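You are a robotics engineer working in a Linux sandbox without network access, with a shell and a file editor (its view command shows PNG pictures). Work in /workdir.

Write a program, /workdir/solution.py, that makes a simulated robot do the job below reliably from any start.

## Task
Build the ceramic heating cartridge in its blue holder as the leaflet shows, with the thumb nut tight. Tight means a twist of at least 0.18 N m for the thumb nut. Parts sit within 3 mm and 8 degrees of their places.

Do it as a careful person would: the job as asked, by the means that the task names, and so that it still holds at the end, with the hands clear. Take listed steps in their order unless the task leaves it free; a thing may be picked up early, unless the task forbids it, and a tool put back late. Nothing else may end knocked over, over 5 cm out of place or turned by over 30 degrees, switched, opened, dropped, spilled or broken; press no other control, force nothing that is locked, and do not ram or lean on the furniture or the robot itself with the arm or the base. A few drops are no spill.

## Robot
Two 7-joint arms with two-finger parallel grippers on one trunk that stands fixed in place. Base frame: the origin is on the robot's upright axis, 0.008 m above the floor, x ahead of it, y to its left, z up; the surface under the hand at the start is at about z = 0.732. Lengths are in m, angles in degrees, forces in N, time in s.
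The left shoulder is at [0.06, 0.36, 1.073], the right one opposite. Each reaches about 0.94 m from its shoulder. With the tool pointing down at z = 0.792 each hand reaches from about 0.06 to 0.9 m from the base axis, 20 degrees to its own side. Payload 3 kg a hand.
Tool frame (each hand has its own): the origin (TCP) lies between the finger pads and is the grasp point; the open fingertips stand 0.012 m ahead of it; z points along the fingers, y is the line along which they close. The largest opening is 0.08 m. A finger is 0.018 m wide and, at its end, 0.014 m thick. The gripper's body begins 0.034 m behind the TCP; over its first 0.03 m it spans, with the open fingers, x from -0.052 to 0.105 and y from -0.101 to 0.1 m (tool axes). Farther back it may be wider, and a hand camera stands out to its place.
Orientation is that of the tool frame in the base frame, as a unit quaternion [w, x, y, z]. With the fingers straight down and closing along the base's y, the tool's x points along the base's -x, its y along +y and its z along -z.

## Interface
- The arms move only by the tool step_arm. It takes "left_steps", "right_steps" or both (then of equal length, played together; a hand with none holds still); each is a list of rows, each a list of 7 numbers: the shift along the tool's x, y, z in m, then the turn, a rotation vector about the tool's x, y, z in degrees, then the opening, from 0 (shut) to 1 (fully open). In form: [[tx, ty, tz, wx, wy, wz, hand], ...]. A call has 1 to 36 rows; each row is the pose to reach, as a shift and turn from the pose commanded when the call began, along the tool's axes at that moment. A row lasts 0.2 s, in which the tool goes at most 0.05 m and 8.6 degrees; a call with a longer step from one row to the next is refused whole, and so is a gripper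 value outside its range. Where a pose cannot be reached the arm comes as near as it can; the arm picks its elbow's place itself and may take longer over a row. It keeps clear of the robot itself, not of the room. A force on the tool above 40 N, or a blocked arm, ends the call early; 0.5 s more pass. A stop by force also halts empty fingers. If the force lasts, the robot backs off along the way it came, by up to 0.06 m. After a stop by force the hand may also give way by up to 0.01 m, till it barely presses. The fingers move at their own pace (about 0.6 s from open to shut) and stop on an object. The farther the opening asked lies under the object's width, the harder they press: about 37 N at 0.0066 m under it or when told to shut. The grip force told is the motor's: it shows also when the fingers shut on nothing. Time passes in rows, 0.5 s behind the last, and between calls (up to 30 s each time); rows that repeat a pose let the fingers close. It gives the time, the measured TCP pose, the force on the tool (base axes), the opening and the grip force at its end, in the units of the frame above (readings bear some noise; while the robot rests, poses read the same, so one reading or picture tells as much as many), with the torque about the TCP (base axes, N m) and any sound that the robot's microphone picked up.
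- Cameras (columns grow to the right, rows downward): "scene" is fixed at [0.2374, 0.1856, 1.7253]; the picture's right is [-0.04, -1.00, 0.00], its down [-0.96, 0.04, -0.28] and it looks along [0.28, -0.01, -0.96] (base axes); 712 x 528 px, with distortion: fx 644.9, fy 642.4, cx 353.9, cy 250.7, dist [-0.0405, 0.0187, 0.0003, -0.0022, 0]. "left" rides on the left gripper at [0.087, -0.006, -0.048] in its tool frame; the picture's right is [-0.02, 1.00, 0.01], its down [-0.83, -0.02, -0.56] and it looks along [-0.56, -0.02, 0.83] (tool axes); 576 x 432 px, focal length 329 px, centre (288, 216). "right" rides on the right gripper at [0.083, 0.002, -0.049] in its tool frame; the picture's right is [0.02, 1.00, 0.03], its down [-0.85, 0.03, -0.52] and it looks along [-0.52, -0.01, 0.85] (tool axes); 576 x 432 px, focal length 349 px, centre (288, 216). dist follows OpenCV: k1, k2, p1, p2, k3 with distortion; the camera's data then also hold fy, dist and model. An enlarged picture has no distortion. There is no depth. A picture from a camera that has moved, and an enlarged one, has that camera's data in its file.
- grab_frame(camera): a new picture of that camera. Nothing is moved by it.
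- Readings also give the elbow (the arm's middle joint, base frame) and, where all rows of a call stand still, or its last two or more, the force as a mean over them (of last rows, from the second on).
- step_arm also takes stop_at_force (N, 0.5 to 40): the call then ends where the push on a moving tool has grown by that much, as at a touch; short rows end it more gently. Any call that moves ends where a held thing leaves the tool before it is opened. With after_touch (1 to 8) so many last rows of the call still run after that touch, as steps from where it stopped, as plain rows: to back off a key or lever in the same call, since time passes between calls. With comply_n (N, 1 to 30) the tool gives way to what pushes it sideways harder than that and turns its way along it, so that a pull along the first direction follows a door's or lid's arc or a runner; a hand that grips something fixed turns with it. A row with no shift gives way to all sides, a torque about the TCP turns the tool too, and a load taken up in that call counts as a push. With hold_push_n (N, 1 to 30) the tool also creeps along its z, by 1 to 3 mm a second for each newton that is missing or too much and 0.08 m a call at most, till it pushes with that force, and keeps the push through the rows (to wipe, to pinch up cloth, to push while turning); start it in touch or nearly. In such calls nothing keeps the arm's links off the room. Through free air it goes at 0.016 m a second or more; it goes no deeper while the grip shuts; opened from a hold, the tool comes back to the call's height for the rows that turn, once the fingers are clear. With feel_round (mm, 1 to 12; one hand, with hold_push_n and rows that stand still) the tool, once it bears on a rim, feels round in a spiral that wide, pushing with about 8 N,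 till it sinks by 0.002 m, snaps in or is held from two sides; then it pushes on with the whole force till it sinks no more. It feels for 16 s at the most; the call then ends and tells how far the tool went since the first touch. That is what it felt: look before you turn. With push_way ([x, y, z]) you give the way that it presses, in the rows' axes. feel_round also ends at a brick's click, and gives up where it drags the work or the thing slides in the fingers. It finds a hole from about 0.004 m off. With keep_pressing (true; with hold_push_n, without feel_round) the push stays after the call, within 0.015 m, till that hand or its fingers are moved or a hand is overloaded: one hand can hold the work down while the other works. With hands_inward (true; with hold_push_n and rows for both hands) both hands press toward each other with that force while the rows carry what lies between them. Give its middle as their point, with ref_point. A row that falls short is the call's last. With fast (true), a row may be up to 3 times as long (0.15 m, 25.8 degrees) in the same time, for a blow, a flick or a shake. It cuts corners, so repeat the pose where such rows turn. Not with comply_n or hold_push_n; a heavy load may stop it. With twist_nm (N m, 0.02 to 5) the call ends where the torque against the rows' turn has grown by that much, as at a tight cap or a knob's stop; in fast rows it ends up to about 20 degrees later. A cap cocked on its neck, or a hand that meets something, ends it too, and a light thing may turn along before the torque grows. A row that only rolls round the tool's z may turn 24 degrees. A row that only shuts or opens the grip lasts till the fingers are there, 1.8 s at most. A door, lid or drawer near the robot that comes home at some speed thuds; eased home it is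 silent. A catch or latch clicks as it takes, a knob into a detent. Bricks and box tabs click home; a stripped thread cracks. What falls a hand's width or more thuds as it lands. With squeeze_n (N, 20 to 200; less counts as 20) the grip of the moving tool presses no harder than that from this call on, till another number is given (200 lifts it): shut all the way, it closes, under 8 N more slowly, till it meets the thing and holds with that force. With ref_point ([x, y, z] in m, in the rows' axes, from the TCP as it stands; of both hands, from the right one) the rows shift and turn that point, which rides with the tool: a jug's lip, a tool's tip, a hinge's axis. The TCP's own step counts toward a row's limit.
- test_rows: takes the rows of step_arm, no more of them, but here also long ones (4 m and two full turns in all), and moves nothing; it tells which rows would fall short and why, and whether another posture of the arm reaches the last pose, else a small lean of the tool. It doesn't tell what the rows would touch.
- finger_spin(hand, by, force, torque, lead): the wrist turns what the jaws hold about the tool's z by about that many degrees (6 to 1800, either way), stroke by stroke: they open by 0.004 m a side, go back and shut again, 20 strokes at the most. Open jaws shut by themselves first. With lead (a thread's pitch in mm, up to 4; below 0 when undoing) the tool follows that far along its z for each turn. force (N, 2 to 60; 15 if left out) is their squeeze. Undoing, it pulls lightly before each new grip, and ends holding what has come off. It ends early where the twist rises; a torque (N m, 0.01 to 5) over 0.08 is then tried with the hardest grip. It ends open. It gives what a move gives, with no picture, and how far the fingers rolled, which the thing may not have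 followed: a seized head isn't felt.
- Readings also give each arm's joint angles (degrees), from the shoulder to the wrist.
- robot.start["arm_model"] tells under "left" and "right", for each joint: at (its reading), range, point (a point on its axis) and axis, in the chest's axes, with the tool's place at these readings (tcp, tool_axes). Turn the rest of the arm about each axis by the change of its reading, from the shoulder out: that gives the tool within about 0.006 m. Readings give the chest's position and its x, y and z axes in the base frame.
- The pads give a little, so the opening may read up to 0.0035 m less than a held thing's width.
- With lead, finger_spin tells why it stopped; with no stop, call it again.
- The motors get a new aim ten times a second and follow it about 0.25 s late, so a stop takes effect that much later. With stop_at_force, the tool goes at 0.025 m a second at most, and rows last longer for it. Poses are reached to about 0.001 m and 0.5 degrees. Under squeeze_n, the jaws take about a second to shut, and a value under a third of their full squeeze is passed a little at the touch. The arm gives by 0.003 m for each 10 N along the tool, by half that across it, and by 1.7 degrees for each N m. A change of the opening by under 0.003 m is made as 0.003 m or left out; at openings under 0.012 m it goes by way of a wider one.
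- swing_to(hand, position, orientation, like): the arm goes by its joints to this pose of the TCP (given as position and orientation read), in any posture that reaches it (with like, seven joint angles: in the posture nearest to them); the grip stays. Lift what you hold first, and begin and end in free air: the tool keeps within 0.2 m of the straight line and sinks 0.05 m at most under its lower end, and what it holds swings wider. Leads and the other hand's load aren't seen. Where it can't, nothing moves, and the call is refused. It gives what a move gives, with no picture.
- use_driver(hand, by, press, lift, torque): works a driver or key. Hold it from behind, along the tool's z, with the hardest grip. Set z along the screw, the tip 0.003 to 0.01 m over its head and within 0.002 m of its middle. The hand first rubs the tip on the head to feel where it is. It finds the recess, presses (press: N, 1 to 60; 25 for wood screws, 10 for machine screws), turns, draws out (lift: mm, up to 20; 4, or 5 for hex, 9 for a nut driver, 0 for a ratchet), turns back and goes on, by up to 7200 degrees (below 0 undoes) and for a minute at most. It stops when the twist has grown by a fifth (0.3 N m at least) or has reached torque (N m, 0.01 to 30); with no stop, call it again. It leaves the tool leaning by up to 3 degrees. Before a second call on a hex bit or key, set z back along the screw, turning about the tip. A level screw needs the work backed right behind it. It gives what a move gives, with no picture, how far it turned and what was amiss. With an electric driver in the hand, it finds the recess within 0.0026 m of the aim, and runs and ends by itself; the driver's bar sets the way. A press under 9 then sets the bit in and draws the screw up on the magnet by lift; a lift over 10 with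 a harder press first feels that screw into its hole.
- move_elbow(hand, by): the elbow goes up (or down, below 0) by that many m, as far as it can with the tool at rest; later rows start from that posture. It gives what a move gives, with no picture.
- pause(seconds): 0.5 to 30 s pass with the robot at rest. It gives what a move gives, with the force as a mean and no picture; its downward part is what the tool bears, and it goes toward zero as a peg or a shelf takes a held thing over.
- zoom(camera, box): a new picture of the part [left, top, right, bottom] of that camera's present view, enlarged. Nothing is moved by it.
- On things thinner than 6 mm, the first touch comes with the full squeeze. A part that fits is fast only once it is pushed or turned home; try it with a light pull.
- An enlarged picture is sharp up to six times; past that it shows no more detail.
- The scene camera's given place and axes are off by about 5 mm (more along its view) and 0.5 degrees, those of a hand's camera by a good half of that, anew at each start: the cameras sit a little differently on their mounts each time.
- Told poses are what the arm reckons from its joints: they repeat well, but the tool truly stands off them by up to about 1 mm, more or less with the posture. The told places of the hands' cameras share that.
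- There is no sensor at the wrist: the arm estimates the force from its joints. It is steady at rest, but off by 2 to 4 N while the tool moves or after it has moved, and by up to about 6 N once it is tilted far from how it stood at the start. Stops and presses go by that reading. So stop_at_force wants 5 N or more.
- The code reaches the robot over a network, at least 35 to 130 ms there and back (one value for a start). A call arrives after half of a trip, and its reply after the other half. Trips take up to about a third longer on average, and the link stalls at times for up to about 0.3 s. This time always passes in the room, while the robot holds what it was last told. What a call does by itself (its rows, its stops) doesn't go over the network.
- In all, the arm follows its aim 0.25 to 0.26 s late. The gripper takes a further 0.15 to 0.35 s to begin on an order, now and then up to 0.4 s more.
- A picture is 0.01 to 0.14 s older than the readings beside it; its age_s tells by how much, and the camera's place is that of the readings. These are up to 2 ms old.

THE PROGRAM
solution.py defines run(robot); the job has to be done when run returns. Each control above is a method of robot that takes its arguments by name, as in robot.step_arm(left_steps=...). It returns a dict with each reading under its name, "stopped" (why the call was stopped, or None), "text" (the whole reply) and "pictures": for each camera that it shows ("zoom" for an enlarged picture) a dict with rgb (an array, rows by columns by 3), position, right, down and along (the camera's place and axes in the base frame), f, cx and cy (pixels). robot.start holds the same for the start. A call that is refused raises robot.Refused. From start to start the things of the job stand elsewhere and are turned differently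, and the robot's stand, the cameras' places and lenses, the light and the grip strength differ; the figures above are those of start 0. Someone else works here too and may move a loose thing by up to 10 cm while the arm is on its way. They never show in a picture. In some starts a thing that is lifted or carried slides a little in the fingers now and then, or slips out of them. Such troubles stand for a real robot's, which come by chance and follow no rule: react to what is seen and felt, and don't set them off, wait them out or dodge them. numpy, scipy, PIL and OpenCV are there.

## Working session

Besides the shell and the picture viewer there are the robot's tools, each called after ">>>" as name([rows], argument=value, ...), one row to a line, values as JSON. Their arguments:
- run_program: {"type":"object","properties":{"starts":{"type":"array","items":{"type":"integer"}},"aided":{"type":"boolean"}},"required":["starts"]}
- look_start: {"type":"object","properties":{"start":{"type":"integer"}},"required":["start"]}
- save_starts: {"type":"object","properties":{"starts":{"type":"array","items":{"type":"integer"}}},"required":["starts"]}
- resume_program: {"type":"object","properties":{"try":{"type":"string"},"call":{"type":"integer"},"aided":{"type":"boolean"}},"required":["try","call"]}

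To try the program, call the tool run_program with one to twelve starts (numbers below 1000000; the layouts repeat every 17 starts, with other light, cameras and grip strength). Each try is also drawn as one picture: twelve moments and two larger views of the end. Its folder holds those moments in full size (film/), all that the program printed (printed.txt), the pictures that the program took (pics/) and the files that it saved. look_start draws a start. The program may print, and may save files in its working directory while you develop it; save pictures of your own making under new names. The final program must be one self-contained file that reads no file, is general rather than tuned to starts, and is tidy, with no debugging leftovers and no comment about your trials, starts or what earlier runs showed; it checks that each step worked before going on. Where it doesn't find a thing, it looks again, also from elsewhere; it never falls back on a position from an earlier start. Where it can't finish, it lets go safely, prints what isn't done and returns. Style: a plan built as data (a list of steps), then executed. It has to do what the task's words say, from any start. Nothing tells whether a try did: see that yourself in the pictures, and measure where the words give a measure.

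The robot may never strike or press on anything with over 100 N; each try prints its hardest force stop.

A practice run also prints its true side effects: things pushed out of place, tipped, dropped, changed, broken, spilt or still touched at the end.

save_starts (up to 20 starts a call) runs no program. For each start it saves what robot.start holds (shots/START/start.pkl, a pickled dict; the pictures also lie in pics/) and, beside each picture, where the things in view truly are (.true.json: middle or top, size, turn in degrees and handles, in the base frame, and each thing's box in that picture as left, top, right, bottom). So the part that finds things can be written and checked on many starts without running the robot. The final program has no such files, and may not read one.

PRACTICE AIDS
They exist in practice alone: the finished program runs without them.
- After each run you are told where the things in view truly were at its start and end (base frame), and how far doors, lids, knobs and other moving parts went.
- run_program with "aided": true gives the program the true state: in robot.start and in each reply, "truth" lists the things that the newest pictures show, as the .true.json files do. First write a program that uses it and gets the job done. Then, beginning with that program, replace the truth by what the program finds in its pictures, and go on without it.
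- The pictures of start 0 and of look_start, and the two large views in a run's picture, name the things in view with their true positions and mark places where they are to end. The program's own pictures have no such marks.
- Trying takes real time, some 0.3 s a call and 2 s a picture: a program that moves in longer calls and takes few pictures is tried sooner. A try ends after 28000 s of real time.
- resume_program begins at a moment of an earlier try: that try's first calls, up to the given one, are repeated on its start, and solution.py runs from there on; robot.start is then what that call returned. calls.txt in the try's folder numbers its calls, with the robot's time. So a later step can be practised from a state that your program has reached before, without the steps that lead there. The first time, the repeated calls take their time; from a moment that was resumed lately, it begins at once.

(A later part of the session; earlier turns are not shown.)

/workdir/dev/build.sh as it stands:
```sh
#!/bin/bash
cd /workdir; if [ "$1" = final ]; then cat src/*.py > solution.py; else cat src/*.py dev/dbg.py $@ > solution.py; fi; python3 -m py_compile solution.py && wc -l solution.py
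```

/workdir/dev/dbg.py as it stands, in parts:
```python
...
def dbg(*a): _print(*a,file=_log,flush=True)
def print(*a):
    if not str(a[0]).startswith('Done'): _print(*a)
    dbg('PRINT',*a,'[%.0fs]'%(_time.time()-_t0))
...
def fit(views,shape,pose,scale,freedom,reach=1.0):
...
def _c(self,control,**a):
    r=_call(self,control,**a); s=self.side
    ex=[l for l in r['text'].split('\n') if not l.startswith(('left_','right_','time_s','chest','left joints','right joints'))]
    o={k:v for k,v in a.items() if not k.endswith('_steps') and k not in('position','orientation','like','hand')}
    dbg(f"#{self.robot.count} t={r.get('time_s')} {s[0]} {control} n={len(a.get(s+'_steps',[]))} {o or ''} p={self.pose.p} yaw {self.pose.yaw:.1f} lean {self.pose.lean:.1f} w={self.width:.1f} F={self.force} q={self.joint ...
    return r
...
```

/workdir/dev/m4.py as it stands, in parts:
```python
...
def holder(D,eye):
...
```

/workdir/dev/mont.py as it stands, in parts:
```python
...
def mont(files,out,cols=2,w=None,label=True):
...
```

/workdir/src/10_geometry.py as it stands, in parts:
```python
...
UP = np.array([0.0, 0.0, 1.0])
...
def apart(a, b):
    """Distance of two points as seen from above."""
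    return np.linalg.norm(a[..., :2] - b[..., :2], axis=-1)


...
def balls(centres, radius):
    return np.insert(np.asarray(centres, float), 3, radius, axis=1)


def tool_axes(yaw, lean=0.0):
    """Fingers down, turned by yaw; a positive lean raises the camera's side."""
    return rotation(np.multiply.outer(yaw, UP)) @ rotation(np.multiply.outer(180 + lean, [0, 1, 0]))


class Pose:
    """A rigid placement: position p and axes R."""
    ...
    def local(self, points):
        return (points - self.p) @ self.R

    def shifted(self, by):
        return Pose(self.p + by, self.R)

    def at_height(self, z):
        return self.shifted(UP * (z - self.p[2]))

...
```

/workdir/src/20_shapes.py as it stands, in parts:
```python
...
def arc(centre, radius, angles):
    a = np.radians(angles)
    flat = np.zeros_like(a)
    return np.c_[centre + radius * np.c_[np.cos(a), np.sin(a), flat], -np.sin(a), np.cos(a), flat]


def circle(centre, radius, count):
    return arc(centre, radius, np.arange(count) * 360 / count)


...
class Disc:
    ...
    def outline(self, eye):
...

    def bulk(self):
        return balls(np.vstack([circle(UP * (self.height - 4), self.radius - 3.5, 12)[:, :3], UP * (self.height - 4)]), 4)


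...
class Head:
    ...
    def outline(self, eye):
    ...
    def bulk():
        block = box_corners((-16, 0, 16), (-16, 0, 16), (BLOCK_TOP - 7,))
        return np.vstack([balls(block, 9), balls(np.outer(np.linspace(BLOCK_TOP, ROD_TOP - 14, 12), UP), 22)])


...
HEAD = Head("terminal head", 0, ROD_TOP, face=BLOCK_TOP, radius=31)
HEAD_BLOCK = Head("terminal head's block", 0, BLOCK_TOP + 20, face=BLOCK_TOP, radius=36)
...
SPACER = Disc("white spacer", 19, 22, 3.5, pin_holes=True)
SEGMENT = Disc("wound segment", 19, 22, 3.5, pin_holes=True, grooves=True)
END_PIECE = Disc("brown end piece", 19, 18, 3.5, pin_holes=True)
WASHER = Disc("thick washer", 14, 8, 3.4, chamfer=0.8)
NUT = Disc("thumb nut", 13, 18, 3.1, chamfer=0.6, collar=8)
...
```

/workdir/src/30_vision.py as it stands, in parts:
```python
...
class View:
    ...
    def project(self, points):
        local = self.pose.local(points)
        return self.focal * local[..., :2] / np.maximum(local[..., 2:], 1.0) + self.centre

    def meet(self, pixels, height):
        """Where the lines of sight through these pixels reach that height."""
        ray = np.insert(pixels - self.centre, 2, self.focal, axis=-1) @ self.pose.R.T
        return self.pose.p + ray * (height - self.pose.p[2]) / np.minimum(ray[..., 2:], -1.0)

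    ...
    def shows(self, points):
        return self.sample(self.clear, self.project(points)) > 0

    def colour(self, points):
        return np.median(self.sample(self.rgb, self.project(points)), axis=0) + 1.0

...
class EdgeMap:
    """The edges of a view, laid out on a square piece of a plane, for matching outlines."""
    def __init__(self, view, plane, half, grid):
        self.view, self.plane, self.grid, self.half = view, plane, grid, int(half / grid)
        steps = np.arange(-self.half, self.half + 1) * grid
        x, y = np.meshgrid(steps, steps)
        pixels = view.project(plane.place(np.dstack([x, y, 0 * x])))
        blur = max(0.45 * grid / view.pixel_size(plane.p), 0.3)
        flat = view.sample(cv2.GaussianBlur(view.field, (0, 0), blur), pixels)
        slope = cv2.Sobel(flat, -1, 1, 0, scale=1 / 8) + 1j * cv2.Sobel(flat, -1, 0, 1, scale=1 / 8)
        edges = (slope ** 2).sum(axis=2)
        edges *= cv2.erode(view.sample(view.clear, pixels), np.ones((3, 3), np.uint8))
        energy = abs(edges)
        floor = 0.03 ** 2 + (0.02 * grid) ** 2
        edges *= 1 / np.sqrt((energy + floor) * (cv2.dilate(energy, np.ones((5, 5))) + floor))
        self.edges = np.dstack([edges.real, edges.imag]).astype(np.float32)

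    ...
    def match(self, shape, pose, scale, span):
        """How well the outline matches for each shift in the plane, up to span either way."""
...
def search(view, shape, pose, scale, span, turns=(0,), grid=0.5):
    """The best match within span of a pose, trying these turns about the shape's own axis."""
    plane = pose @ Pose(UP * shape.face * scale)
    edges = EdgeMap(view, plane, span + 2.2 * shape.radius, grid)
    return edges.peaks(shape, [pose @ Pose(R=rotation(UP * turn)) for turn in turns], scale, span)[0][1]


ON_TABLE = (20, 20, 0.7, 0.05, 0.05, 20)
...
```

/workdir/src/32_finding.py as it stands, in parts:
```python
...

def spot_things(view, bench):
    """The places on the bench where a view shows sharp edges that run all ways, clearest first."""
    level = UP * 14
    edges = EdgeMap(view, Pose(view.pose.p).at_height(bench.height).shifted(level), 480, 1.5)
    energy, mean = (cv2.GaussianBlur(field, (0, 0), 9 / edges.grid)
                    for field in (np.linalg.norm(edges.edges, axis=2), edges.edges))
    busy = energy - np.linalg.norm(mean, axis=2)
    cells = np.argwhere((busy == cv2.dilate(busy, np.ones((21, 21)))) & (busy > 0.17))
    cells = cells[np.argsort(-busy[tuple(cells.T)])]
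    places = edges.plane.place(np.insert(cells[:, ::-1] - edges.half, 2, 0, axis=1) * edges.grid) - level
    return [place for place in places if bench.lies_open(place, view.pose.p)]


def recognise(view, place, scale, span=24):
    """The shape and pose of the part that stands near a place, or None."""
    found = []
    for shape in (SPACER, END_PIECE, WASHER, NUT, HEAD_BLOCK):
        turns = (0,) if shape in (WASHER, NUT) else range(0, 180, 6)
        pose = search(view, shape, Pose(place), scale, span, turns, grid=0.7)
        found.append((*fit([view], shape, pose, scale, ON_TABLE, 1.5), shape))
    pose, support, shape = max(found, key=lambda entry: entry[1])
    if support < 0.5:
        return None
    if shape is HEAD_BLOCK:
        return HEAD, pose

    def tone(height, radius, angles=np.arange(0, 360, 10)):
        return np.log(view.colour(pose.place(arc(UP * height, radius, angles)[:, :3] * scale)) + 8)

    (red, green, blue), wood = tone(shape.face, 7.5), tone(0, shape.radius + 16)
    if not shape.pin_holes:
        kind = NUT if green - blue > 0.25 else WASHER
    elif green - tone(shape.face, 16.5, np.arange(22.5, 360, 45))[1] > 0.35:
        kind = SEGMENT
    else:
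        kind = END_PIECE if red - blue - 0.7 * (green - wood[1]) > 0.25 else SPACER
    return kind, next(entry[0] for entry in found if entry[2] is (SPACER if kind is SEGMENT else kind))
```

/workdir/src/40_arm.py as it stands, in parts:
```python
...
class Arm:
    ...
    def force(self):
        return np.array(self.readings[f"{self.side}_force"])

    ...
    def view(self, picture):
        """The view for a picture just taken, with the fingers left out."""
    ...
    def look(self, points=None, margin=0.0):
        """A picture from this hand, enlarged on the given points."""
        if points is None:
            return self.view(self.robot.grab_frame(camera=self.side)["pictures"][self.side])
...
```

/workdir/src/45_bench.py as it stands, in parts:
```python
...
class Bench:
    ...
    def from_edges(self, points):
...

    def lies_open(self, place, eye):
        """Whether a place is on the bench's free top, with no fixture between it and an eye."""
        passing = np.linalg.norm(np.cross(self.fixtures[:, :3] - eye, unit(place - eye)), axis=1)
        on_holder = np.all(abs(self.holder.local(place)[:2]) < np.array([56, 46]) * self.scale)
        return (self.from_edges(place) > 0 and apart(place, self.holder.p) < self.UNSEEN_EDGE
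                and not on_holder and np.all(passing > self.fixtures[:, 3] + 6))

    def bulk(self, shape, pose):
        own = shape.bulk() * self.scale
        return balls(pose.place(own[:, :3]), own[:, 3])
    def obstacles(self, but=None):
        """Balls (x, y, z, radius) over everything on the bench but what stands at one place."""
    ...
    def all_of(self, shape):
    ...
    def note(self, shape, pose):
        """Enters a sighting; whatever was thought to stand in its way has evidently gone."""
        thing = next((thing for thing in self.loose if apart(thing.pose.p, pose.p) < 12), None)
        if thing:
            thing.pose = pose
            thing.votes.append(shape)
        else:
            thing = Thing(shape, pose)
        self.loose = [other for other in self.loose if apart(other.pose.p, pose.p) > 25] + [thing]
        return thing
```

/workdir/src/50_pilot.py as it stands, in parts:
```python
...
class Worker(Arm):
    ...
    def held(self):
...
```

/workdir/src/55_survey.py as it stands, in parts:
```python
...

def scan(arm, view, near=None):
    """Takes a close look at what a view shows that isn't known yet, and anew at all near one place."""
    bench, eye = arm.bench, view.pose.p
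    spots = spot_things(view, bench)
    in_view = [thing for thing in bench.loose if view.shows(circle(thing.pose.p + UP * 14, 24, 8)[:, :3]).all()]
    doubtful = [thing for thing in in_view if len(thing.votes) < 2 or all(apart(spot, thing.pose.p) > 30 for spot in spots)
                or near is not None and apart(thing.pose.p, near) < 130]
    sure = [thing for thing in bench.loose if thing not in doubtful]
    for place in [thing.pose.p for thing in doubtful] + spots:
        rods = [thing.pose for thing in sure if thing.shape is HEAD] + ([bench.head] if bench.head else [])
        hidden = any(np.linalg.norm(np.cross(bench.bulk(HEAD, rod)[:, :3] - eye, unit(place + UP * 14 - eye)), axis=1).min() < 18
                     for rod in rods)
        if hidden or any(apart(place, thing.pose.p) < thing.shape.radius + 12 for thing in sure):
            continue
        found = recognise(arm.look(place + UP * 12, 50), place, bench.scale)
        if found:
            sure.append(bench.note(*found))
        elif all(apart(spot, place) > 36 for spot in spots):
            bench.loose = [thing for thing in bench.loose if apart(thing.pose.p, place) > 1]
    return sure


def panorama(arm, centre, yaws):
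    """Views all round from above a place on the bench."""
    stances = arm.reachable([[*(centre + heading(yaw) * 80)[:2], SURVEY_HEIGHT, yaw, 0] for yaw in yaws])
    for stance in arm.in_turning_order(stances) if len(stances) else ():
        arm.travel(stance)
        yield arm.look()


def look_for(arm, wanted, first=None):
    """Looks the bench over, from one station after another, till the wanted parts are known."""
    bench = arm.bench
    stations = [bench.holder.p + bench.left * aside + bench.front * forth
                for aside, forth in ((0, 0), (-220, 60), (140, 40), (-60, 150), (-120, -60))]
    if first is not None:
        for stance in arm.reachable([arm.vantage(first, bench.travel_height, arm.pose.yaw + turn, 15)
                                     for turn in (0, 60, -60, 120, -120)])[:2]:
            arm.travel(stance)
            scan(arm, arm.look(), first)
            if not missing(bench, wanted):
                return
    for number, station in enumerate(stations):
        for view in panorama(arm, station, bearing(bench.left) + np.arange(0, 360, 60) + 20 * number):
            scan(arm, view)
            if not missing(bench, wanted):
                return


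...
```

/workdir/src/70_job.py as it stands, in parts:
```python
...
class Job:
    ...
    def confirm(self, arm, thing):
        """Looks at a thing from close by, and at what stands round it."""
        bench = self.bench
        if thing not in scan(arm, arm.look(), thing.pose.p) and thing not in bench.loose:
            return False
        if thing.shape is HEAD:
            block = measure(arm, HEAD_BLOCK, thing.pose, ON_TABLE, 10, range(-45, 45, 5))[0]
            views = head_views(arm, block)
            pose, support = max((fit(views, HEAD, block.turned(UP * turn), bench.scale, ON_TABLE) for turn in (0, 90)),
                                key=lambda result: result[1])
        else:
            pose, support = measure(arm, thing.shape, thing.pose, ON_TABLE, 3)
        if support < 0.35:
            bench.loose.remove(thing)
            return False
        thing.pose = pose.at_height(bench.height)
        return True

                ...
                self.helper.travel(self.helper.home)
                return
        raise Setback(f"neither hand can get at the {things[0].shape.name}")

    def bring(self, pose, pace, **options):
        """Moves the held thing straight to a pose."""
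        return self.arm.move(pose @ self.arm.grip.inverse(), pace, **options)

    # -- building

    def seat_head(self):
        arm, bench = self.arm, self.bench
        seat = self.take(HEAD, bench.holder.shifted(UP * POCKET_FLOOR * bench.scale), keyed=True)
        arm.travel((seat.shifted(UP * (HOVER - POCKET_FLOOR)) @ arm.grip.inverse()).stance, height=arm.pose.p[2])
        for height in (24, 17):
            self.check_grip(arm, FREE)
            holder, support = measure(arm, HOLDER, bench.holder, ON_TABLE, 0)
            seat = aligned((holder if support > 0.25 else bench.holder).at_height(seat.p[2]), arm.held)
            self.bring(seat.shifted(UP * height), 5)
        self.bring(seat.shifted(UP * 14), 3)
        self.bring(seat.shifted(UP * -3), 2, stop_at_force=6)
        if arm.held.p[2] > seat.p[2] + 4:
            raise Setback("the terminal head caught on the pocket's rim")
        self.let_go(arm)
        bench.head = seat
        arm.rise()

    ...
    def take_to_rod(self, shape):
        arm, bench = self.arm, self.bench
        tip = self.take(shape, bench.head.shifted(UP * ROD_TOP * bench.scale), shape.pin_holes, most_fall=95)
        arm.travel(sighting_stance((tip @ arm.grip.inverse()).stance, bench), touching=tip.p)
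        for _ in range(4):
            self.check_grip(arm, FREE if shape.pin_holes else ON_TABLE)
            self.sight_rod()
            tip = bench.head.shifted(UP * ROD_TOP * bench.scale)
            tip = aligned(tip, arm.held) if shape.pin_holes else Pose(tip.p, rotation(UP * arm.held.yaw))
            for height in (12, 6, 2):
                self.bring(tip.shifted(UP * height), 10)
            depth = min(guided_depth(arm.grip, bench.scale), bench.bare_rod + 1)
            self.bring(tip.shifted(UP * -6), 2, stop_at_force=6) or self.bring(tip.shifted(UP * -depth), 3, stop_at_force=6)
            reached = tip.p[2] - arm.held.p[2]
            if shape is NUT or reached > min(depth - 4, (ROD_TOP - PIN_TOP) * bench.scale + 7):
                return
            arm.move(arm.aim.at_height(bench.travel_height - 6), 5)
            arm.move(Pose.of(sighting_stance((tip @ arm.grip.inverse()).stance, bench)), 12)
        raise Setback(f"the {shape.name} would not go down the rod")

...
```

```bash
cd /workdir/runs/012_start0; awk '/Done: find the parts/,/Done: seat/' log.txt | cut -c1-200; awk '/Done: calibrate/,/Done: thread on a wound/' log.txt | grep -v "rec#" | cut -c1-170 | tail -52; python3 - <<'E'
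import re,numpy as np,cv2
im=np.full((800,1300,3),255,np.uint8)
for l in open('log.txt'):
    m=re.match(r'\s+rec#\d+ \[(.*?)\] (\w+)',l)
    if m:
        p=np.array(m[1].split(),float); cv2.circle(im,(int(750-p[1]),int(1050-p[0])),3,(0,0,255) if m[2]=='None' else (0,160,0),-1)
cv2.imwrite('/tmp/m.png',cv2.resize(im,None,fx=.6,fy=.6,interpolation=cv2.INTER_AREA))
E
```

```text
PRINT Done: find the parts [215s]
  PLAN_TRANSFER ('left', ('terminal head', array([580.76, 374.33, 919.42, 415.21,   0.  ]), np.float64(-53.22048093093292))) (0.1s)
#319 t=192.3 l step_arm n=8  p=[580.3 375.9 965.9] yaw 55.3 lean -0.4 w=34.0 F=[-1.7 -0.4  0.3] q=[ 21   4 -22 131   1  45  53]  
  rec#236 [581. 374. 731.] terminal head <[580.11 374.47 730.64] yaw 145.2 z [-0. -0.]> [0.1, 0.13, 0.21, 0.19, 0.9]
  rec#237 [642. 276. 731.] wound segment <[640.65 276.35 730.71] yaw 61.1 z [-0. -0.]> [0.85, 0.72, 0.25, 0.17, 0.21]
  rec#238 [584. 541. 730.] None None [0.07, 0.07, 0.1, 0.12, 0.12]
  rec#239 [479. 537. 730.] None None [0.07, 0.07, 0.08, 0.09, 0.16]
  rec#240 [512. 537. 730.] None None [0.06, 0.08, 0.08, 0.1, 0.16]
  rec#241 [542. 537. 730.] None None [0.09, 0.07, 0.1, 0.09, 0.2]
  rec#242 [731. 543. 730.] None None [0.16, 0.13, 0.1, 0.16, 0.1]
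  fit#243 confirm terminal head's block <[580.09 374.46 730.51] yaw 145.2 z [-0. -0.]> sup 0.90 moved [-0.02 -0.02 -0.13]
  fit#244 confirm terminal head <[580.13 374.52 730.32] yaw 145.2 z [-0. -0.]> sup 0.94 moved [ 0.04  0.06 -0.19]
  fit#245 confirm terminal head <[580.13 374.54 730.27] yaw -124.9 z [-0. -0.]> sup 0.68 moved [ 0.04  0.08 -0.24]
#331 t=196.0 l step_arm n=2  p=[580.6 373.9 942. ] yaw 55.2 lean -0.0 w=34.0 F=[-0.7 -0.2 -1.9] q=[ 20   6 -22 132   4  42  51]  
#332 t=197.5 l step_arm n=5 {'stop_at_force': 8} p=[580.5 373.8 917.2] yaw 55.2 lean -0.0 w=34.0 F=[ 1.9 -1.3 -1.1] q=[ 20   9 -21 133   6  39  50]  
#333 t=199.1 l step_arm n=3  p=[580.5 373.7 917.2] yaw 55.2 lean 0.2 w=5.6 F=[ 1.6 -1.4 -1. ] q=[ 20   9 -21 133   6  39  50]  
  fit#246 check_grip terminal head <[579.59 374.42 730.7 ] yaw 145.2 z [-0. -0.]> sup 0.94 moved [-0.54 -0.09  0.99]
#336 t=200.6 l step_arm n=4  p=[580.  373.9 963. ] yaw 55.2 lean 0.2 w=5.6 F=[ 0.2  0.1 -1. ] q=[ 20   4 -22 131   2  45  52]  
#337 t=203.1 l step_arm n=9  p=[539.1 212.7 961.1] yaw 1.9 lean -0.0 w=5.6 F=[ 0.7  0.6 -3.2] q=[ 28   1 -11 135   0  44  19]  
  fit#247 check_grip terminal head <[538.88 213.66 774.41] yaw 91.7 z [-0. -0.]> sup 0.94 moved [-0.92 -0.25 -0.2 ]
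  fit#248 seat_head blue holder <[538.34 214.52 729.85] yaw 92.0 z [ 0. -0.]> sup 0.76 moved [-0.47  0.65  0.14]
#341 t=204.4 l step_arm n=3  p=[539.  213.9 948.4] yaw 2.4 lean 0.5 w=5.6 F=[ 0.1 -0.4 -4.1] q=[ 28   2 -11 135   1  43  19]  
  fit#249 check_grip terminal head <[537.75 215.2  761.56] yaw 92.3 z [0.01 0.  ]> sup 0.93 moved [ 0.47  0.37 -0.15]
  fit#250 seat_head blue holder <[538.32 214.57 729.79] yaw 92.0 z [ 0. -0.]> sup 0.74 moved [-0.48  0.7   0.08]
#345 t=205.6 l step_arm n=2  p=[539.3 213.1 941.3] yaw 2.1 lean 0.1 w=5.6 F=[ 2.6  0.1 -2. ] q=[ 28   3 -11 136   1  41  18]  
#346 t=206.4 l step_arm n=1  p=[538.2 212.9 938.3] yaw 2.1 lean 0.2 w=5.6 F=[ 1.8 -0.3 -1.9] q=[ 28   3 -11 136   1  41  18]  
#347 t=208.7 l step_arm n=9 {'stop_at_force': 6} p=[538.9 212.8 925.8] yaw 2.1 lean 0.1 w=5.6 F=[-0.4 -1.  -1.6] q=[ 28   5 -11 136   1  39  18] stopped in row 9 (left hand): the force on the tool cha
#348 t=210.3 l step_arm n=3  p=[538.9 212.9 925.8] yaw 2.1 lean 0.1 w=33.7 F=[-0.1 -1.1 -1.5] q=[ 28   5 -11 136   1  39  18]  
#349 t=211.2 l step_arm n=2  p=[538.5 212.8 988.1] yaw 2.1 lean 0.1 w=33.7 F=[-0.6 -0.6 -0.9] q=[ 28  -2 -10 134   0  48  20]  
  fit#251 top_part_sits terminal head <[539.04 213.89 739.27] yaw 91.9 z [-0.01  0.  ]> sup 0.84 moved [ 0.71 -0.68  1.54]
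PRINT Done: seat the terminal head in the holder [236s]
#572 t=357.3 l step_arm n=6  p=[541.7 212.2 970. ] yaw -8.2 lean 45.1 w=37.2 F=[ 0.4  0.5 -2.2] q=[ 32  29 -20  95  12 103   0]  
#573 t=358.1 l step_arm n=1  p=[542.7 213.  965.1] yaw -8.2 lean 45.1 w=37.2 F=[ 0.7 -0.5 -2.7] q=[ 32  30 -20  95  12 103  -1]  
#574 t=359.1 l step_arm n=1  p=[542.4 212.7 961. ] yaw -8.2 lean 45.1 w=37.2 F=[-0.1 -0.5 -2. ] q=[ 32  30 -20  95  12 102  -1]  
#575 t=360.6 l step_arm n=5 {'stop_at_force': 6} p=[542.  212.5 952.8] yaw -8.1 lean 45.2 w=37.2 F=[ 0.1  1.5 -0.9] q=[ 32  30 -20  96  12 102  -1]  
#576 t=365.8 l step_arm n=23 {'stop_at_force': 6} p=[542.5 213.3 885.1] yaw -8.1 lean 45.2 w=37.2 F=[ 0.5  1.  -0.8] q=[ 31  36 -19  97  13  94  -2]  
#577 t=368.9 l step_arm n=13 {'stop_at_force': 6} p=[542.2 213.1 846.6] yaw -8.1 lean 45.2 w=37.2 F=[ 0.9 -0.3 -2.1] q=[ 30  40 -18  97  14  91  -2]  
#578 t=370.4 l step_arm n=3  p=[542.2 213.1 846.6] yaw -8.1 lean 45.2 w=52.4 F=[ 0.6 -0.3 -1.3] q=[ 30  40 -18  97  14  91  -2]  
#579 t=373.6 l step_arm n=13  p=[541.7 212.9 991.4] yaw -8.1 lean 45.2 w=52.4 F=[ 0.9 -0.3 -3. ] q=[ 32  28 -20  94  11 106   0]  
#580 t=374.9 l swing_to n=0  p=[542.2 212.9 991.9] yaw -8.0 lean 45.2 w=52.4 F=[ 1.7 -0.1 -0.7] q=[ 16  26  -1  94   5 105   6]  
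  fit#416 top_part_sits white spacer <[538.83 213.62 767.11] yaw 92.1 z [ 0. -0.]> sup 0.75 moved [-0.35  0.29 -0.36]
PRINT Done: thread on a white spacer [401s]
  PLAN_TRANSFER ('left', ('white spacer', array([457.37,  32.95, 749.35, 315.  ,  45.  ]), np.float64(-82.04260330767761))) (0.2s)
#582 t=378.2 l step_arm n=12  p=[456.   33.3 793.5] yaw -45.1 lean 45.0 w=52.4 F=[ 0.5 -0.5 -3.3] q=[32 46 10 94 -9 87  1]  
  fit#421 confirm white spacer <[454.83  35.9  731.32] yaw 174.4 z [ 0. -0.]> sup 1.00 moved [ 0.01  0.03 -0.06]
#589 t=380.6 l step_arm n=2  p=[457.3  33.5 773.5] yaw -45.1 lean 45.0 w=52.4 F=[ 0.8 -0.9 -0.5] q=[ 32  48  10  92 -10  85   2]  
#590 t=382.1 l step_arm n=5 {'stop_at_force': 8} p=[456.9  33.6 749.6] yaw -45.1 lean 45.0 w=52.4 F=[ 0.7 -0.9 -0.6] q=[ 33  51  10  91 -10  84   2]  
#591 t=383.7 l step_arm n=3  p=[456.9  33.6 749.7] yaw -45.1 lean 45.0 w=37.1 F=[ 0.5 -1.1 -0.6] q=[ 32  51  10  91 -10  84   2]  
  fit#422 check_grip white spacer <[454.79  35.65 731.29] yaw 174.5 z [ 0. -0.]> sup 0.95 moved [-0.04 -0.25  0.15]
#593 t=385.1 l step_arm n=4  p=[457.   34.2 794.9] yaw -45.1 lean 45.0 w=37.1 F=[ 0.2 -0.6 -2.4] q=[32 46 10 94 -9 87  1]  
#594 t=389.9 l step_arm n=21  p=[503.5 166.8 984.9] yaw -126.8 lean 45.6 w=37.1 F=[ 1.3 -0.5 -2. ] q=[ 24  -1  12 138 -56  59 -53]  
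  fit#423 check_grip white spacer <[505.62 169.27 966.63] yaw 92.7 z [-0.01 -0.01]> sup 0.95 moved [0.2 0.  0.1]
  fit#424 sight_rod rod's tip <[539.3  213.06 739.16] yaw 92.1 z [ 0. -0.]> sup 1.00 moved [ 0.12 -0.01 -0.06]
#597 t=391.8 l step_arm n=6  p=[537.7 211.  971.7] yaw -127.2 lean 44.5 w=37.1 F=[ 0.9 -2.2 -3.8] q=[ 20   1   8 138 -60  53 -55]  
#598 t=392.5 l step_arm n=1  p=[536.6 210.7 965.1] yaw -127.6 lean 45.0 w=37.1 F=[ 0.3 -1.4 -2.9] q=[ 20   2   8 138 -62  53 -54]  
#599 t=393.3 l step_arm n=1  p=[537.3 210.5 961.2] yaw -127.5 lean 44.9 w=37.1 F=[ 1.4 -0.9 -2.5] q=[ 20   2   8 138 -62  52 -54]  
#600 t=394.6 l step_arm n=4 {'stop_at_force': 6} p=[537.5 210.8 953.8] yaw -127.5 lean 45.0 w=37.1 F=[ 2.4 -0.2 -1.8] q=[ 20   3   8 138 -63  52 -52]  
#601 t=399.8 l step_arm n=23 {'stop_at_force': 6} p=[537.6 210.1 885.7] yaw -127.5 lean 45.0 w=37.1 F=[ 1. -1. -1.] q=[ 20  12   8 137 -70  49 -43]  
#602 t=403.0 l step_arm n=13 {'stop_at_force': 6} p=[537.5 211.  847.4] yaw -127.5 lean 44.9 w=37.1 F=[1.2 0.1 0.9] q=[ 21  18   7 135 -75  48 -38]  
#603 t=404.5 l step_arm n=3  p=[537.5 210.9 847.4] yaw -127.2 lean 44.6 w=52.0 F=[0.9 0.6 2.1] q=[ 20  18   7 135 -74  48 -37]  
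#604 t=407.5 l step_arm n=12  p=[536.5 211.1 991.3] yaw -127.2 lean 44.6 w=52.0 F=[ 2.9 -2.2 -2.9] q=[ 20  -2   9 138 -59  54 -58]  
  fit#425 top_part_sits white spacer <[538.46 212.52 789.64] yaw 92.6 z [ 0. -0.]> sup 0.78 moved [-0.84 -0.54 -0.03]
PRINT Done: thread on a white spacer [430s]
  PLAN_TRANSFER ('left', ('wound segment', array([454.11, 295.83, 749.35, 210.  ,  45.  ]), np.float64(-27.089797912115444))) (0.3s)
#606 t=410.4 l step_arm n=10  p=[455.5 296.  793.6] yaw -150.0 lean 45.2 w=52.0 F=[2.8 0.7 1.4] q=[  12   15    3  153 -124   38  -15]  
  fit#431 confirm wound segment <[455.59 297.44 731.04] yaw 119.4 z [-0. -0.]> sup 1.00 moved [-0.13  0.21 -0.01]
#614 t=413.3 l step_arm n=2  p=[452.3 296.1 774. ] yaw -150.0 lean 44.8 w=52.0 F=[ 0.5 -0.2 -0.4] q=[  13   18    4  152 -125   40  -12]  
#615 t=414.8 l step_arm n=5 {'stop_at_force': 8} p=[453.3 295.7 750. ] yaw -150.0 lean 44.8 w=52.0 F=[ 1.8 -2.2  0.1] q=[  15   24    2  150 -127   41   -8]  
#616 t=416.4 l step_arm n=3  p=[453.1 295.6 749.9] yaw -150.1 lean 44.8 w=36.9 F=[ 1.7 -2.   0.1] q=[  15   24    2  150 -127   41   -8]  
  fit#432 check_grip wound segment <[455.46 297.01 731.3 ] yaw 119.5 z [-0. -0.]> sup 0.99 moved [0.06 0.26 0.15]
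#618 t=417.8 l step_arm n=4  p=[452.6 295.8 794.6] yaw -149.9 lean 44.8 w=36.9 F=[ 1.7  0.4 -2. ] q=[  15   14    1  154 -123   37  -15]  
#619 t=421.0 l step_arm n=13  p=[483.  209.2 985.1] yaw -177.3 lean 45.1 w=36.9 F=[1.3 0.5 0.4] q=[  16  -15   -2  154 -105   13  -62]  
  fit#433 check_grip wound segment <[484.06 209.01 967.1 ] yaw 92.4 z [0.06 0.01]> sup 0.99 moved [-1.29 -0.36  0.59]
  fit#434 sight_rod rod's tip <[538.78 212.71 739.3 ] yaw 92.2 z [ 0. -0.]> sup 1.00 moved [-0.03 -0.09  0.08]
#622 t=422.9 l step_arm n=6  p=[536.4 213.1 971.1] yaw -177.6 lean 48.7 w=36.9 F=[ 0.8 -2.  -0.8] q=[  17   -4   -3  145 -120   15  -49]  
#623 t=423.7 l step_arm n=1  p=[536.2 212.5 964.7] yaw -177.5 lean 48.6 w=36.9 F=[ 1.3 -0.8 -0.1] q=[  17   -4   -3  144 -121   16  -47]  
#624 t=424.4 l step_arm n=1  p=[536.2 212.3 960.6] yaw -177.6 lean 48.5 w=36.9 F=[ 0.5  0.5 -0.6] q=[  18   -3   -3  144 -123   15  -45]  
#625 t=425.8 l step_arm n=4 {'stop_at_force': 6} p=[536.4 212.6 952.7] yaw -177.6 lean 48.5 w=36.9 F=[ 0.2 -1.8  0.7] q=[  18   -2   -3  144 -125   16  -43]  
#626 t=428.8 l step_arm n=23 {'stop_at_force': 6} p=[536.4 212.4 921. ] yaw -177.5 lean 48.5 w=36.9 F=[ 1.1  0.2 -0.5] q=[  18    3   -2  143 -132   19  -34] stopped in r
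#627 t=430.5 l step_arm n=3  p=[536.5 212.4 921. ] yaw -177.6 lean 48.5 w=51.9 F=[1.5 0.4 0.2] q=[  18    3   -2  143 -132   19  -34]  ['heard: thud']
#628 t=432.2 l step_arm n=6  p=[536.9 213.2 991.2] yaw -177.5 lean 48.5 w=51.9 F=[ 1.1 -0.3  0.2] q=[  16   -7   -3  145 -114   13  -55]  
  fit#435 top_part_sits wound segment <[539.21 213.3  811.69] yaw 92.0 z [ 0. -0.]> sup 0.88 moved [ 0.42  0.59 -0.18]
PRINT Done: thread on a wound segment [453s]
```

View /tmp/m.png

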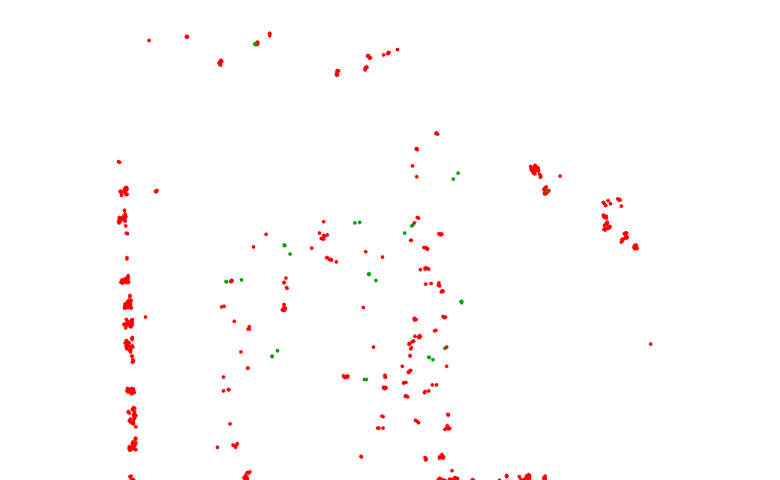

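```bash
cd /workdir/runs/012_start0; grep "stopped" log.txt | cut -c150-420; grep "rec#" log.txt | grep -v None | cut -c1-150 | awk 'NR<=28'; grep -E "check_grip|sight_rod|top_part" log.txt | tail -12 | cut -c1-150; grep "rec#" log.txt | grep None | python3 -c "
import sys,re
v=sorted(max(eval(l[l.rindex('['):])) for l in sys.stdin); print(v[-30:])"
```

```text
ped in row 9 (left hand): the force on the tool changed by as much as was asked; the commanded pose now lies on the row's line, as far along as the tool got ["stopped in row 9 (left hand): the force on the tool changed by as much as was asked; the commanded pose now lies
19  -34] stopped in row 12 (left hand): the force on the tool changed by as much as was asked; the commanded pose now lies on the row's line, as far along as the tool got ["stopped in row 12 (left hand): the force on the tool changed by as much as was asked; the commande
  rec#8 [466. 288. 730.] wound segment <[455.91 297.13 730.33] yaw 119.2 z [ 0. -0.]> [0.87, 0.59, 0.26, 0.22, 0.23]
  rec#9 [584. 348. 730.] terminal head <[581.44 373.27 730.64] yaw 145.2 z [0. 0.]> [0.18, 0.15, 0.16, 0.17, 0.92]
  rec#12 [418. 143. 730.] white spacer <[417.97 140.09 728.65] yaw 6.7 z [-0. -0.]> [0.85, 0.98, 0.23, 0.23, 0.1]
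  rec#23 [456. 297. 730.] wound segment <[456.71 297.33 731.01] yaw 119.2 z [0. 0.]> [0.85, 0.56, 0.22, 0.3, 0.17]
  rec#24 [418. 140. 729.] white spacer <[418.27 140.08 728.34] yaw 6.7 z [ 0. -0.]> [0.85, 0.97, 0.23, 0.19, 0.12]
  rec#26 [451.  29. 730.] white spacer <[455.03  36.16 730.72] yaw 174.3 z [0. 0.]> [0.97, 0.58, 0.22, 0.25, 0.12]
  rec#27 [546. -19. 730.] white spacer <[548.18 -18.27 730.52] yaw 160.4 z [0. 0.]> [0.99, 0.73, 0.17, 0.17, 0.16]
  rec#31 [583. 124. 730.] wound segment <[593.52 134.86 729.73] yaw 33.9 z [0. 0.]> [0.79, 0.73, 0.37, 0.43, 0.19]
  rec#33 [455.  36. 731.] white spacer <[455.39  37.5  731.17] yaw 174.2 z [0. 0.]> [0.99, 0.83, 0.25, 0.24, 0.13]
  rec#34 [548. -18. 731.] white spacer <[548.1  -17.48 731.24] yaw 160.2 z [0. 0.]> [0.99, 0.73, 0.19, 0.17, 0.16]
  rec#35 [594. 135. 730.] wound segment <[593.55 135.68 730.19] yaw 33.8 z [ 0. -0.]> [0.83, 0.65, 0.29, 0.21, 0.29]
  rec#37 [752.  -5. 730.] thick washer <[761.62 -12.97 729.98] yaw 0.0 z [-0.  0.]> [0.22, 0.24, 0.73, 0.4, 0.14]
  rec#39 [662.  76. 730.] wound segment <[674.54  63.23 730.12] yaw 98.8 z [0. 0.]> [0.86, 0.75, 0.24, 0.27, 0.26]
  rec#41 [680. 151. 730.] thumb nut <[679.02 158.62 730.09] yaw -0.0 z [0. 0.]> [0.14, 0.19, 0.78, 0.83, 0.12]
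  rec#45 [762. -13. 730.] thick washer <[761.53 -12.69 730.21] yaw 0.0 z [-0.  0.]> [0.19, 0.24, 0.74, 0.37, 0.14]
  rec#46 [675.  63. 730.] wound segment <[674.13  63.79 730.58] yaw 98.9 z [0. 0.]> [0.85, 0.73, 0.21, 0.31, 0.24]
  rec#47 [679. 159. 730.] thumb nut <[678.66 159.23 730.49] yaw -0.0 z [-0. -0.]> [0.15, 0.21, 0.82, 0.8, 0.14]
  rec#49 [627. 267. 730.] wound segment <[642.4  276.52 730.18] yaw 61.2 z [0. 0.]> [0.79, 0.64, 0.28, 0.18, 0.26]
  rec#56 [581. 373. 731.] terminal head <[580.81 374.32 730.95] yaw 145.2 z [-0.  0.]> [0.19, 0.15, 0.16, 0.19, 0.93]
  rec#57 [642. 277. 730.] wound segment <[641.53 276.35 730.57] yaw 61.1 z [-0.  0.]> [0.87, 0.79, 0.26, 0.17, 0.24]
  rec#106 [470.   9. 730.] white spacer <[455.25  35.07 730.69] yaw -5.8 z [-0. -0.]> [0.97, 0.54, 0.17, 0.16, 0.29]
  rec#118 [594. 136. 730.] wound segment <[592.6  135.76 730.47] yaw 33.8 z [0. 0.]> [0.85, 0.76, 0.32, 0.29, 0.22]
  rec#236 [581. 374. 731.] terminal head <[580.11 374.47 730.64] yaw 145.2 z [-0. -0.]> [0.1, 0.13, 0.21, 0.19, 0.9]
  rec#237 [642. 276. 731.] wound segment <[640.65 276.35 730.71] yaw 61.1 z [-0. -0.]> [0.85, 0.72, 0.25, 0.17, 0.21]
  rec#410 [548. -19. 731.] white spacer <[548.39 -18.41 731.09] yaw 160.3 z [-0. -0.]> [0.99, 0.96, 0.17, 0.19, 0.19]
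  rec#417 [418. 140. 731.] brown end piece <[417.21 139.72 731.2 ] yaw 6.8 z [ 0. -0.]> [0.85, 0.99, 0.17, 0.15, 0.14]
  rec#418 [455.  35. 731.] white spacer <[454.81  35.87 731.38] yaw 174.4 z [ 0. -0.]> [0.99, 0.96, 0.2, 0.2, 0.11]
  rec#426 [457. 297. 731.] wound segment <[455.04 297.42 731.05] yaw 119.4 z [-0. -0.]> [0.86, 0.88, 0.31, 0.32, 0.33]
  fit#442 check_grip wound segment <[642.14 276.21 731.29] yaw 61.2 z [ 0. -0.]> sup 0.99 moved [0.64 0.97 0.15]
  fit#443 check_grip wound segment <[537.93 213.04 966.99] yaw 92.1 z [-0.01  0.  ]> sup 0.96 moved [ 0.38 -1.86 -0.2 ]
  fit#444 sight_rod rod's tip <[539.21 212.88 738.93] yaw 92.1 z [ 0. -0.]> sup 0.80 moved [ 0.2  -0.59 -0.29]
  fit#445 top_part_sits wound segment <[539.   212.69 833.66] yaw 92.1 z [ 0. -0.]> sup 0.76 moved [-0.21 -0.19 -0.42]
  fit#450 check_grip wound segment <[674.6   62.77 731.23] yaw 98.8 z [ 0. -0.]> sup 1.00 moved [0.17 0.05 0.09]
  fit#451 check_grip wound segment <[539.01 213.31 968.1 ] yaw 91.9 z [0. 0.]> sup 1.00 moved [-0.04  0.69  0.37]
  fit#452 sight_rod rod's tip <[539.27 213.05 739.02] yaw 92.3 z [ 0. -0.]> sup 0.77 moved [ 0.07 -0.08 -0.2 ]
  fit#453 top_part_sits wound segment <[539.3  212.7  855.72] yaw 92.6 z [ 0. -0.]> sup 0.66 moved [ 0.03 -0.35 -0.55]
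  fit#460 check_grip wound segment <[593.17 135.34 731.32] yaw 34.1 z [ 0. -0.]> sup 0.98 moved [ 0.88 -0.59  0.17]
  fit#461 check_grip wound segment <[539.47 213.12 967.26] yaw 92.0 z [-0. -0.]> sup 0.99 moved [0.69 0.34 0.15]
  fit#462 sight_rod rod's tip <[538.87 213.06 739.01] yaw 92.3 z [ 0. -0.]> sup 0.90 moved [-0.15  0.02 -0.21]
  fit#463 top_part_sits wound segment <[538.74 212.54 878.36] yaw 92.7 z [ 0. -0.]> sup 0.88 moved [-0.13 -0.51 -0.12]
[0.35, 0.35, 0.35, 0.35, 0.36, 0.36, 0.36, 0.36, 0.36, 0.36, 0.37, 0.37, 0.37, 0.37, 0.38, 0.38, 0.38, 0.39, 0.39, 0.4, 0.4, 0.41, 0.42, 0.44, 0.44, 0.44, 0.46, 0.47, 0.47, 0.49]
```

```bash
cd /workdir/runs/012_start0; python3 - <<'E'
import re,numpy as np,sys
sys.path.insert(0,'/workdir/dev'); from mont import mont
A=[];B=[]
for l in open('log.txt'):
    m=re.match(r'\s+rec#(\d+) \[(.*?)\] (\w+)',l)
    if m:
        p=np.array(m[2].split(),float); f='fit%03d_0.jpg'%int(m[1])
        if m[3]=='None' and 300<p[0]<800 and -50<p[1]<450: A.append(f)
        if m[3]!='None' and (p[0]>900 or p[1]<-100): B.append(f); print(l)
mont(B+A[::len(A)//16][:16],'/tmp/m.png',6,260)
E
```

```text
  rec#495 [977. 325. 731.] terminal head <[995.24 301.01 731.16] yaw 95.8 z [ 0. -0.]> [0.33, 0.24, 0.3, 0.23, 0.51]

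  rec#616 [ 731. -160.  731.] terminal head <[ 756.85 -183.17  731.13] yaw 2.1 z [0. 0.]> [0.18, 0.2, 0.21, 0.22, 0.64]

  rec#689 [977. 326. 731.] terminal head <[994.06 301.21 731.19] yaw 95.6 z [0. 0.]> [0.33, 0.36, 0.29, 0.22, 0.53]

  rec#867 [977. 325. 731.] terminal head <[991.18 300.75 731.16] yaw 5.8 z [ 0. -0.]> [0.34, 0.32, 0.29, 0.23, 0.54]

  rec#989 [ 732. -161.  731.] terminal head <[ 756.86 -183.24  731.14] yaw 92.0 z [-0.  0.]> [0.18, 0.17, 0.16, 0.2, 0.54]
```

View /tmp/m.png

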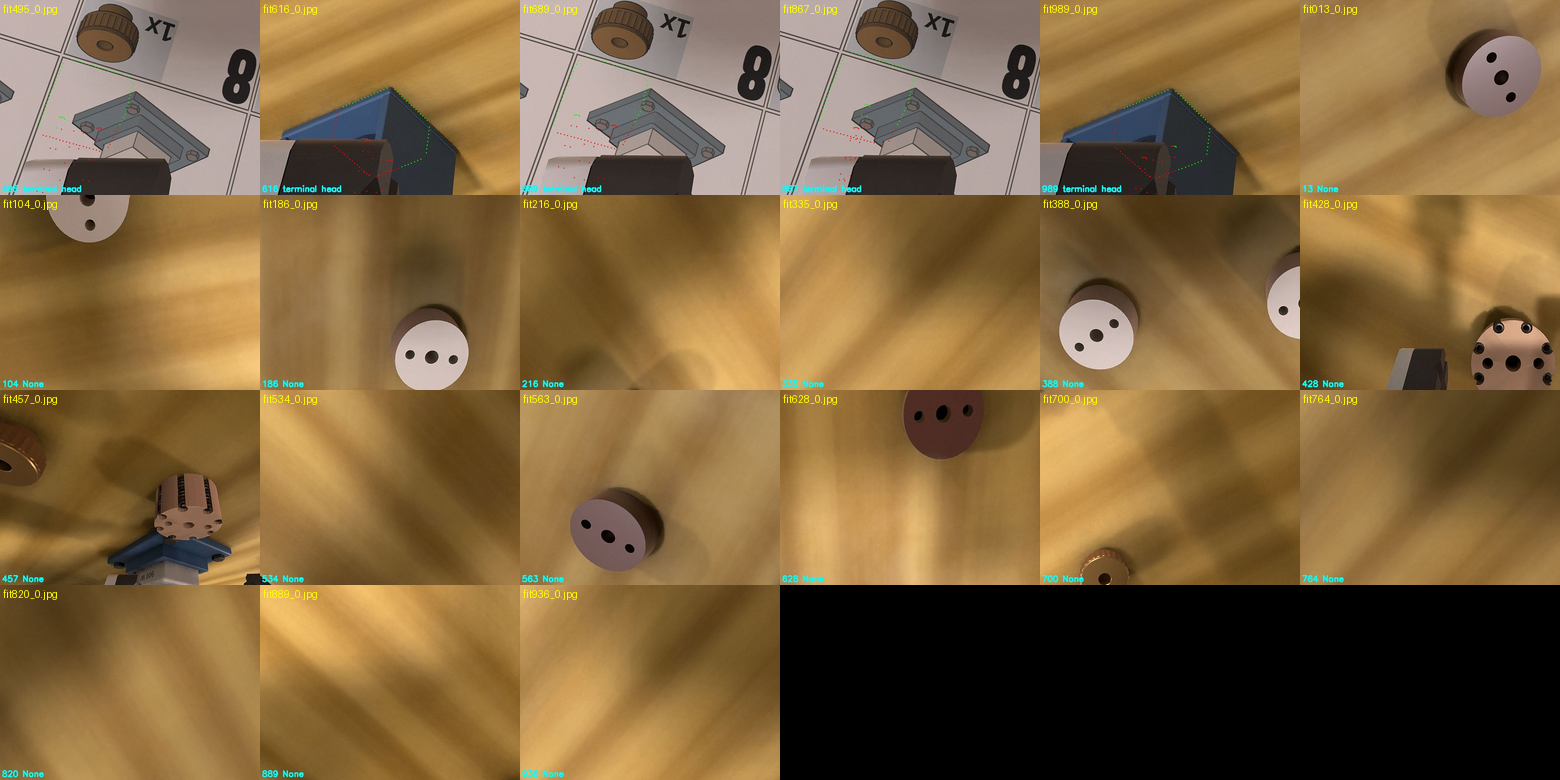

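```bash
cd /workdir && cat > dev/ed.py <<'E'
import glob
def sub(f,a,b):
    f=glob.glob(f'/workdir/src/{f}*.py')[0] if f[0].isdigit() else '/workdir/'+f
    s=open(f).read(); assert s.count(a)==1,(f,s.count(a),a[:60]); open(f,'w').write(s.replace(a,b))
def span(f,a,z,b):
    f=glob.glob(f'/workdir/src/{f}*.py')[0]
    s=open(f).read(); assert s.count(a)==1,(f,s.count(a),a); i=s.index(a); j=s.index(z,i+1) if z else len(s); open(f,'w').write(s[:i]+b+s[j:])
E
python3 - <<'E'
import sys; sys.path.insert(0,'/workdir/dev'); from ed import *
span('32','def spot_things',None,'''def spot_things(view, bench):
    """The places on the bench where a view shows sharp edges that run all ways, clearest first."""
    edges = EdgeMap(view, Pose(view.pose.p).at_height(bench.height), 500, 1.5)
    on_top = edges.edges * (bench.from_edges(edges.points) > 6)[..., None]
    energy, mean = (cv2.GaussianBlur(field, (0, 0), 9 / edges.grid) for field in (np.linalg.norm(on_top, axis=2), on_top))
    busy = energy - np.linalg.norm(mean, axis=2)
    peaks = (busy == cv2.dilate(busy, np.ones((21, 21)))) & (busy > 0.19)
    places = view.meet(view.project(edges.points[peaks][np.argsort(-busy[peaks])]), bench.height + 14) - UP * 14
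    return [place for place in places if bench.lies_open(place, view.pose.p)]


def recognise(view, place, scale, span=24):
    """The kind and pose of the part that stands near a place, or None."""
    poses, merits = {}, {}
    for shape in (SPACER, END_PIECE, WASHER, NUT, HEAD_BLOCK):
        turns = (0,) if shape in (WASHER, NUT) else range(0, 180, 8)
        pose = search(view, shape, Pose(place), scale, span, turns, grid=0.8)
        poses[shape], support = fit([view], shape, pose, scale, ON_TABLE, 1.5)
        in_view = view.shows(view.outline(shape, pose, scale)[0]).mean()
        merits[shape] = support * in_view - 0.04 * abs(poses[shape].p[2] - place[2])
    shape = max(merits, key=merits.get)
    if merits[shape] < 0.45:
        return None
    if shape is HEAD_BLOCK:
        return HEAD, poses[shape]

    def tone(height, radius, angles=np.arange(0, 360, 10)):
        return np.log(view.colour(poses[shape].place(arc(UP * height, radius, angles)[:, :3] * scale)) + 8)

    (red, green, blue), wood = tone(shape.face, 7.5), tone(0, shape.radius + 16)
    if not shape.pin_holes:
        coloured, pale, tint = NUT, WASHER, green - blue
    elif green - tone(shape.face, 16.5, np.arange(22.5, 360, 45))[1] > 0.35:
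        return SEGMENT, poses[SPACER]
    else:
        coloured, pale, tint = END_PIECE, SPACER, red - blue - 0.7 * (green - wood[1])
    kind = coloured if max(tint - 0.25, -0.25) + 2 * (merits[coloured] - merits[pale]) > 0 else pale
    return kind, poses[kind]
''')
sub('30','''        pixels = view.project(plane.place(np.dstack([x, y, 0 * x])))
''','''        self.points = plane.place(np.dstack([x, y, 0 * x]))
        pixels = view.project(self.points)
''')
sub('10','''def tool_axes(''','''def passing_gap(start, end, obstacles):
    """How far a straight line between two points keeps from some balls."""
    way, offsets = end - start, obstacles[:, :3] - start
    nearest = np.outer(np.clip(offsets @ way / max(way @ way, 1e-9), 0, 1), way)
    return np.min(np.linalg.norm(offsets - nearest, axis=1) - obstacles[:, 3], initial=np.inf)


def tool_axes(''')
span('45','    def lies_open','    def bulk','''    def lies_open(self, place, eye):
        """Whether a place is on the bench's free top, with nothing tall between it and an eye."""
        on_holder = np.all(abs(self.holder.local(place)[:2]) < np.array([56, 46]) * self.scale)
        rods = [thing.pose for thing in self.all_of(HEAD) if apart(thing.pose.p, place) > 40] + [self.head]
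        return (self.from_edges(place) > 0 and apart(place, self.holder.p) < self.UNSEEN_EDGE and not on_holder
                and min(passing_gap(start, place, self.fixtures) for start in (eye, self.holder.p + UP * 20)) > 6
                and all(passing_gap(eye, place + UP * 14, self.bulk(HEAD, rod)) > 0 for rod in rods if rod))

''')
span('55','def scan(','def panorama','''def scan(arm, view, near=None, looks=2):
    """Takes a close look at whatever a view shows that isn't well known, and anew at all near one place."""
    bench = arm.bench
    spots = spot_things(view, bench)

    def bare(place):
        return all(apart(spot, place) > 34 for spot in spots)

    def doubtful(thing):
        place = thing.pose.p
        return (view.shows(circle(place + UP * 14, 22, 8)[:, :3]).mean() > 0.7 and bench.lies_open(place, view.pose.p)
                and (len(thing.votes) < looks or bare(place) or near is not None and apart(place, near) < 130))

    sure = [thing for thing in bench.loose if not doubtful(thing)]
    for place in [thing.pose.p for thing in bench.loose if thing not in sure] + spots:
        if any(apart(place, thing.pose.p) < thing.shape.radius + 12 for thing in sure):
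            continue
        found = recognise(arm.look(place + UP * 12, 50), place, bench.scale)
        if found:
            sure.append(bench.note(*found))
        elif bare(place):
            bench.loose = [thing for thing in bench.loose if apart(thing.pose.p, place) > 1]


''')
sub('55','scan(arm, view)\n','scan(arm, view, looks=2 + number)\n')
sub('45','''        thing = next((thing for thing in self.loose if apart(thing.pose.p, pose.p) < 12), None)
''','''        pose = pose.at_height(self.height)
        thing = next((thing for thing in self.loose if apart(thing.pose.p, pose.p) < 12), None)
''')
sub('70','''        if thing not in scan(arm, arm.look(), thing.pose.p) and thing not in bench.loose:
''','''        scan(arm, arm.look(), thing.pose.p)
        if thing not in bench.loose:
''')
sub('70','''            self.bring(tip.shifted(UP * -6), 2, stop_at_force=6) or self.bring(tip.shifted(UP * -depth), 3, stop_at_force=6)
            reached = tip.p[2] - arm.held.p[2]
''','''            if self.lower(tip.shifted(UP * -6), 2):
                self.lower(tip.shifted(UP * -depth), 3)
            reached = tip.p[2] - arm.held.p[2]
''')
sub('70','''    # -- building
''','''    def lower(self, pose, pace):
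        """Lowers the held thing till it bears on something; tells whether it got to the pose."""
        at_rest = self.arm.force[2]
        for _ in range(4):
            height = self.arm.pose.p[2]
            if not self.bring(pose, pace, stop_at_force=6):
                return True
            if self.arm.force[2] > at_rest + 5 or height - self.arm.pose.p[2] < 2.5:
                break
        return False

    # -- building
''')
sub('70','self.bring(seat.shifted(UP * -3), 2, stop_at_force=6)','self.lower(seat.shifted(UP * -3), 2)')
sub('dev/dbg.py',"""r['stopped'] or '',ex or '')""","""(r['stopped'] or '')[:110],[e for e in ex if e!=r['stopped']] or '')""")
E
dev/build.sh
```

```text
1612 solution.py
```

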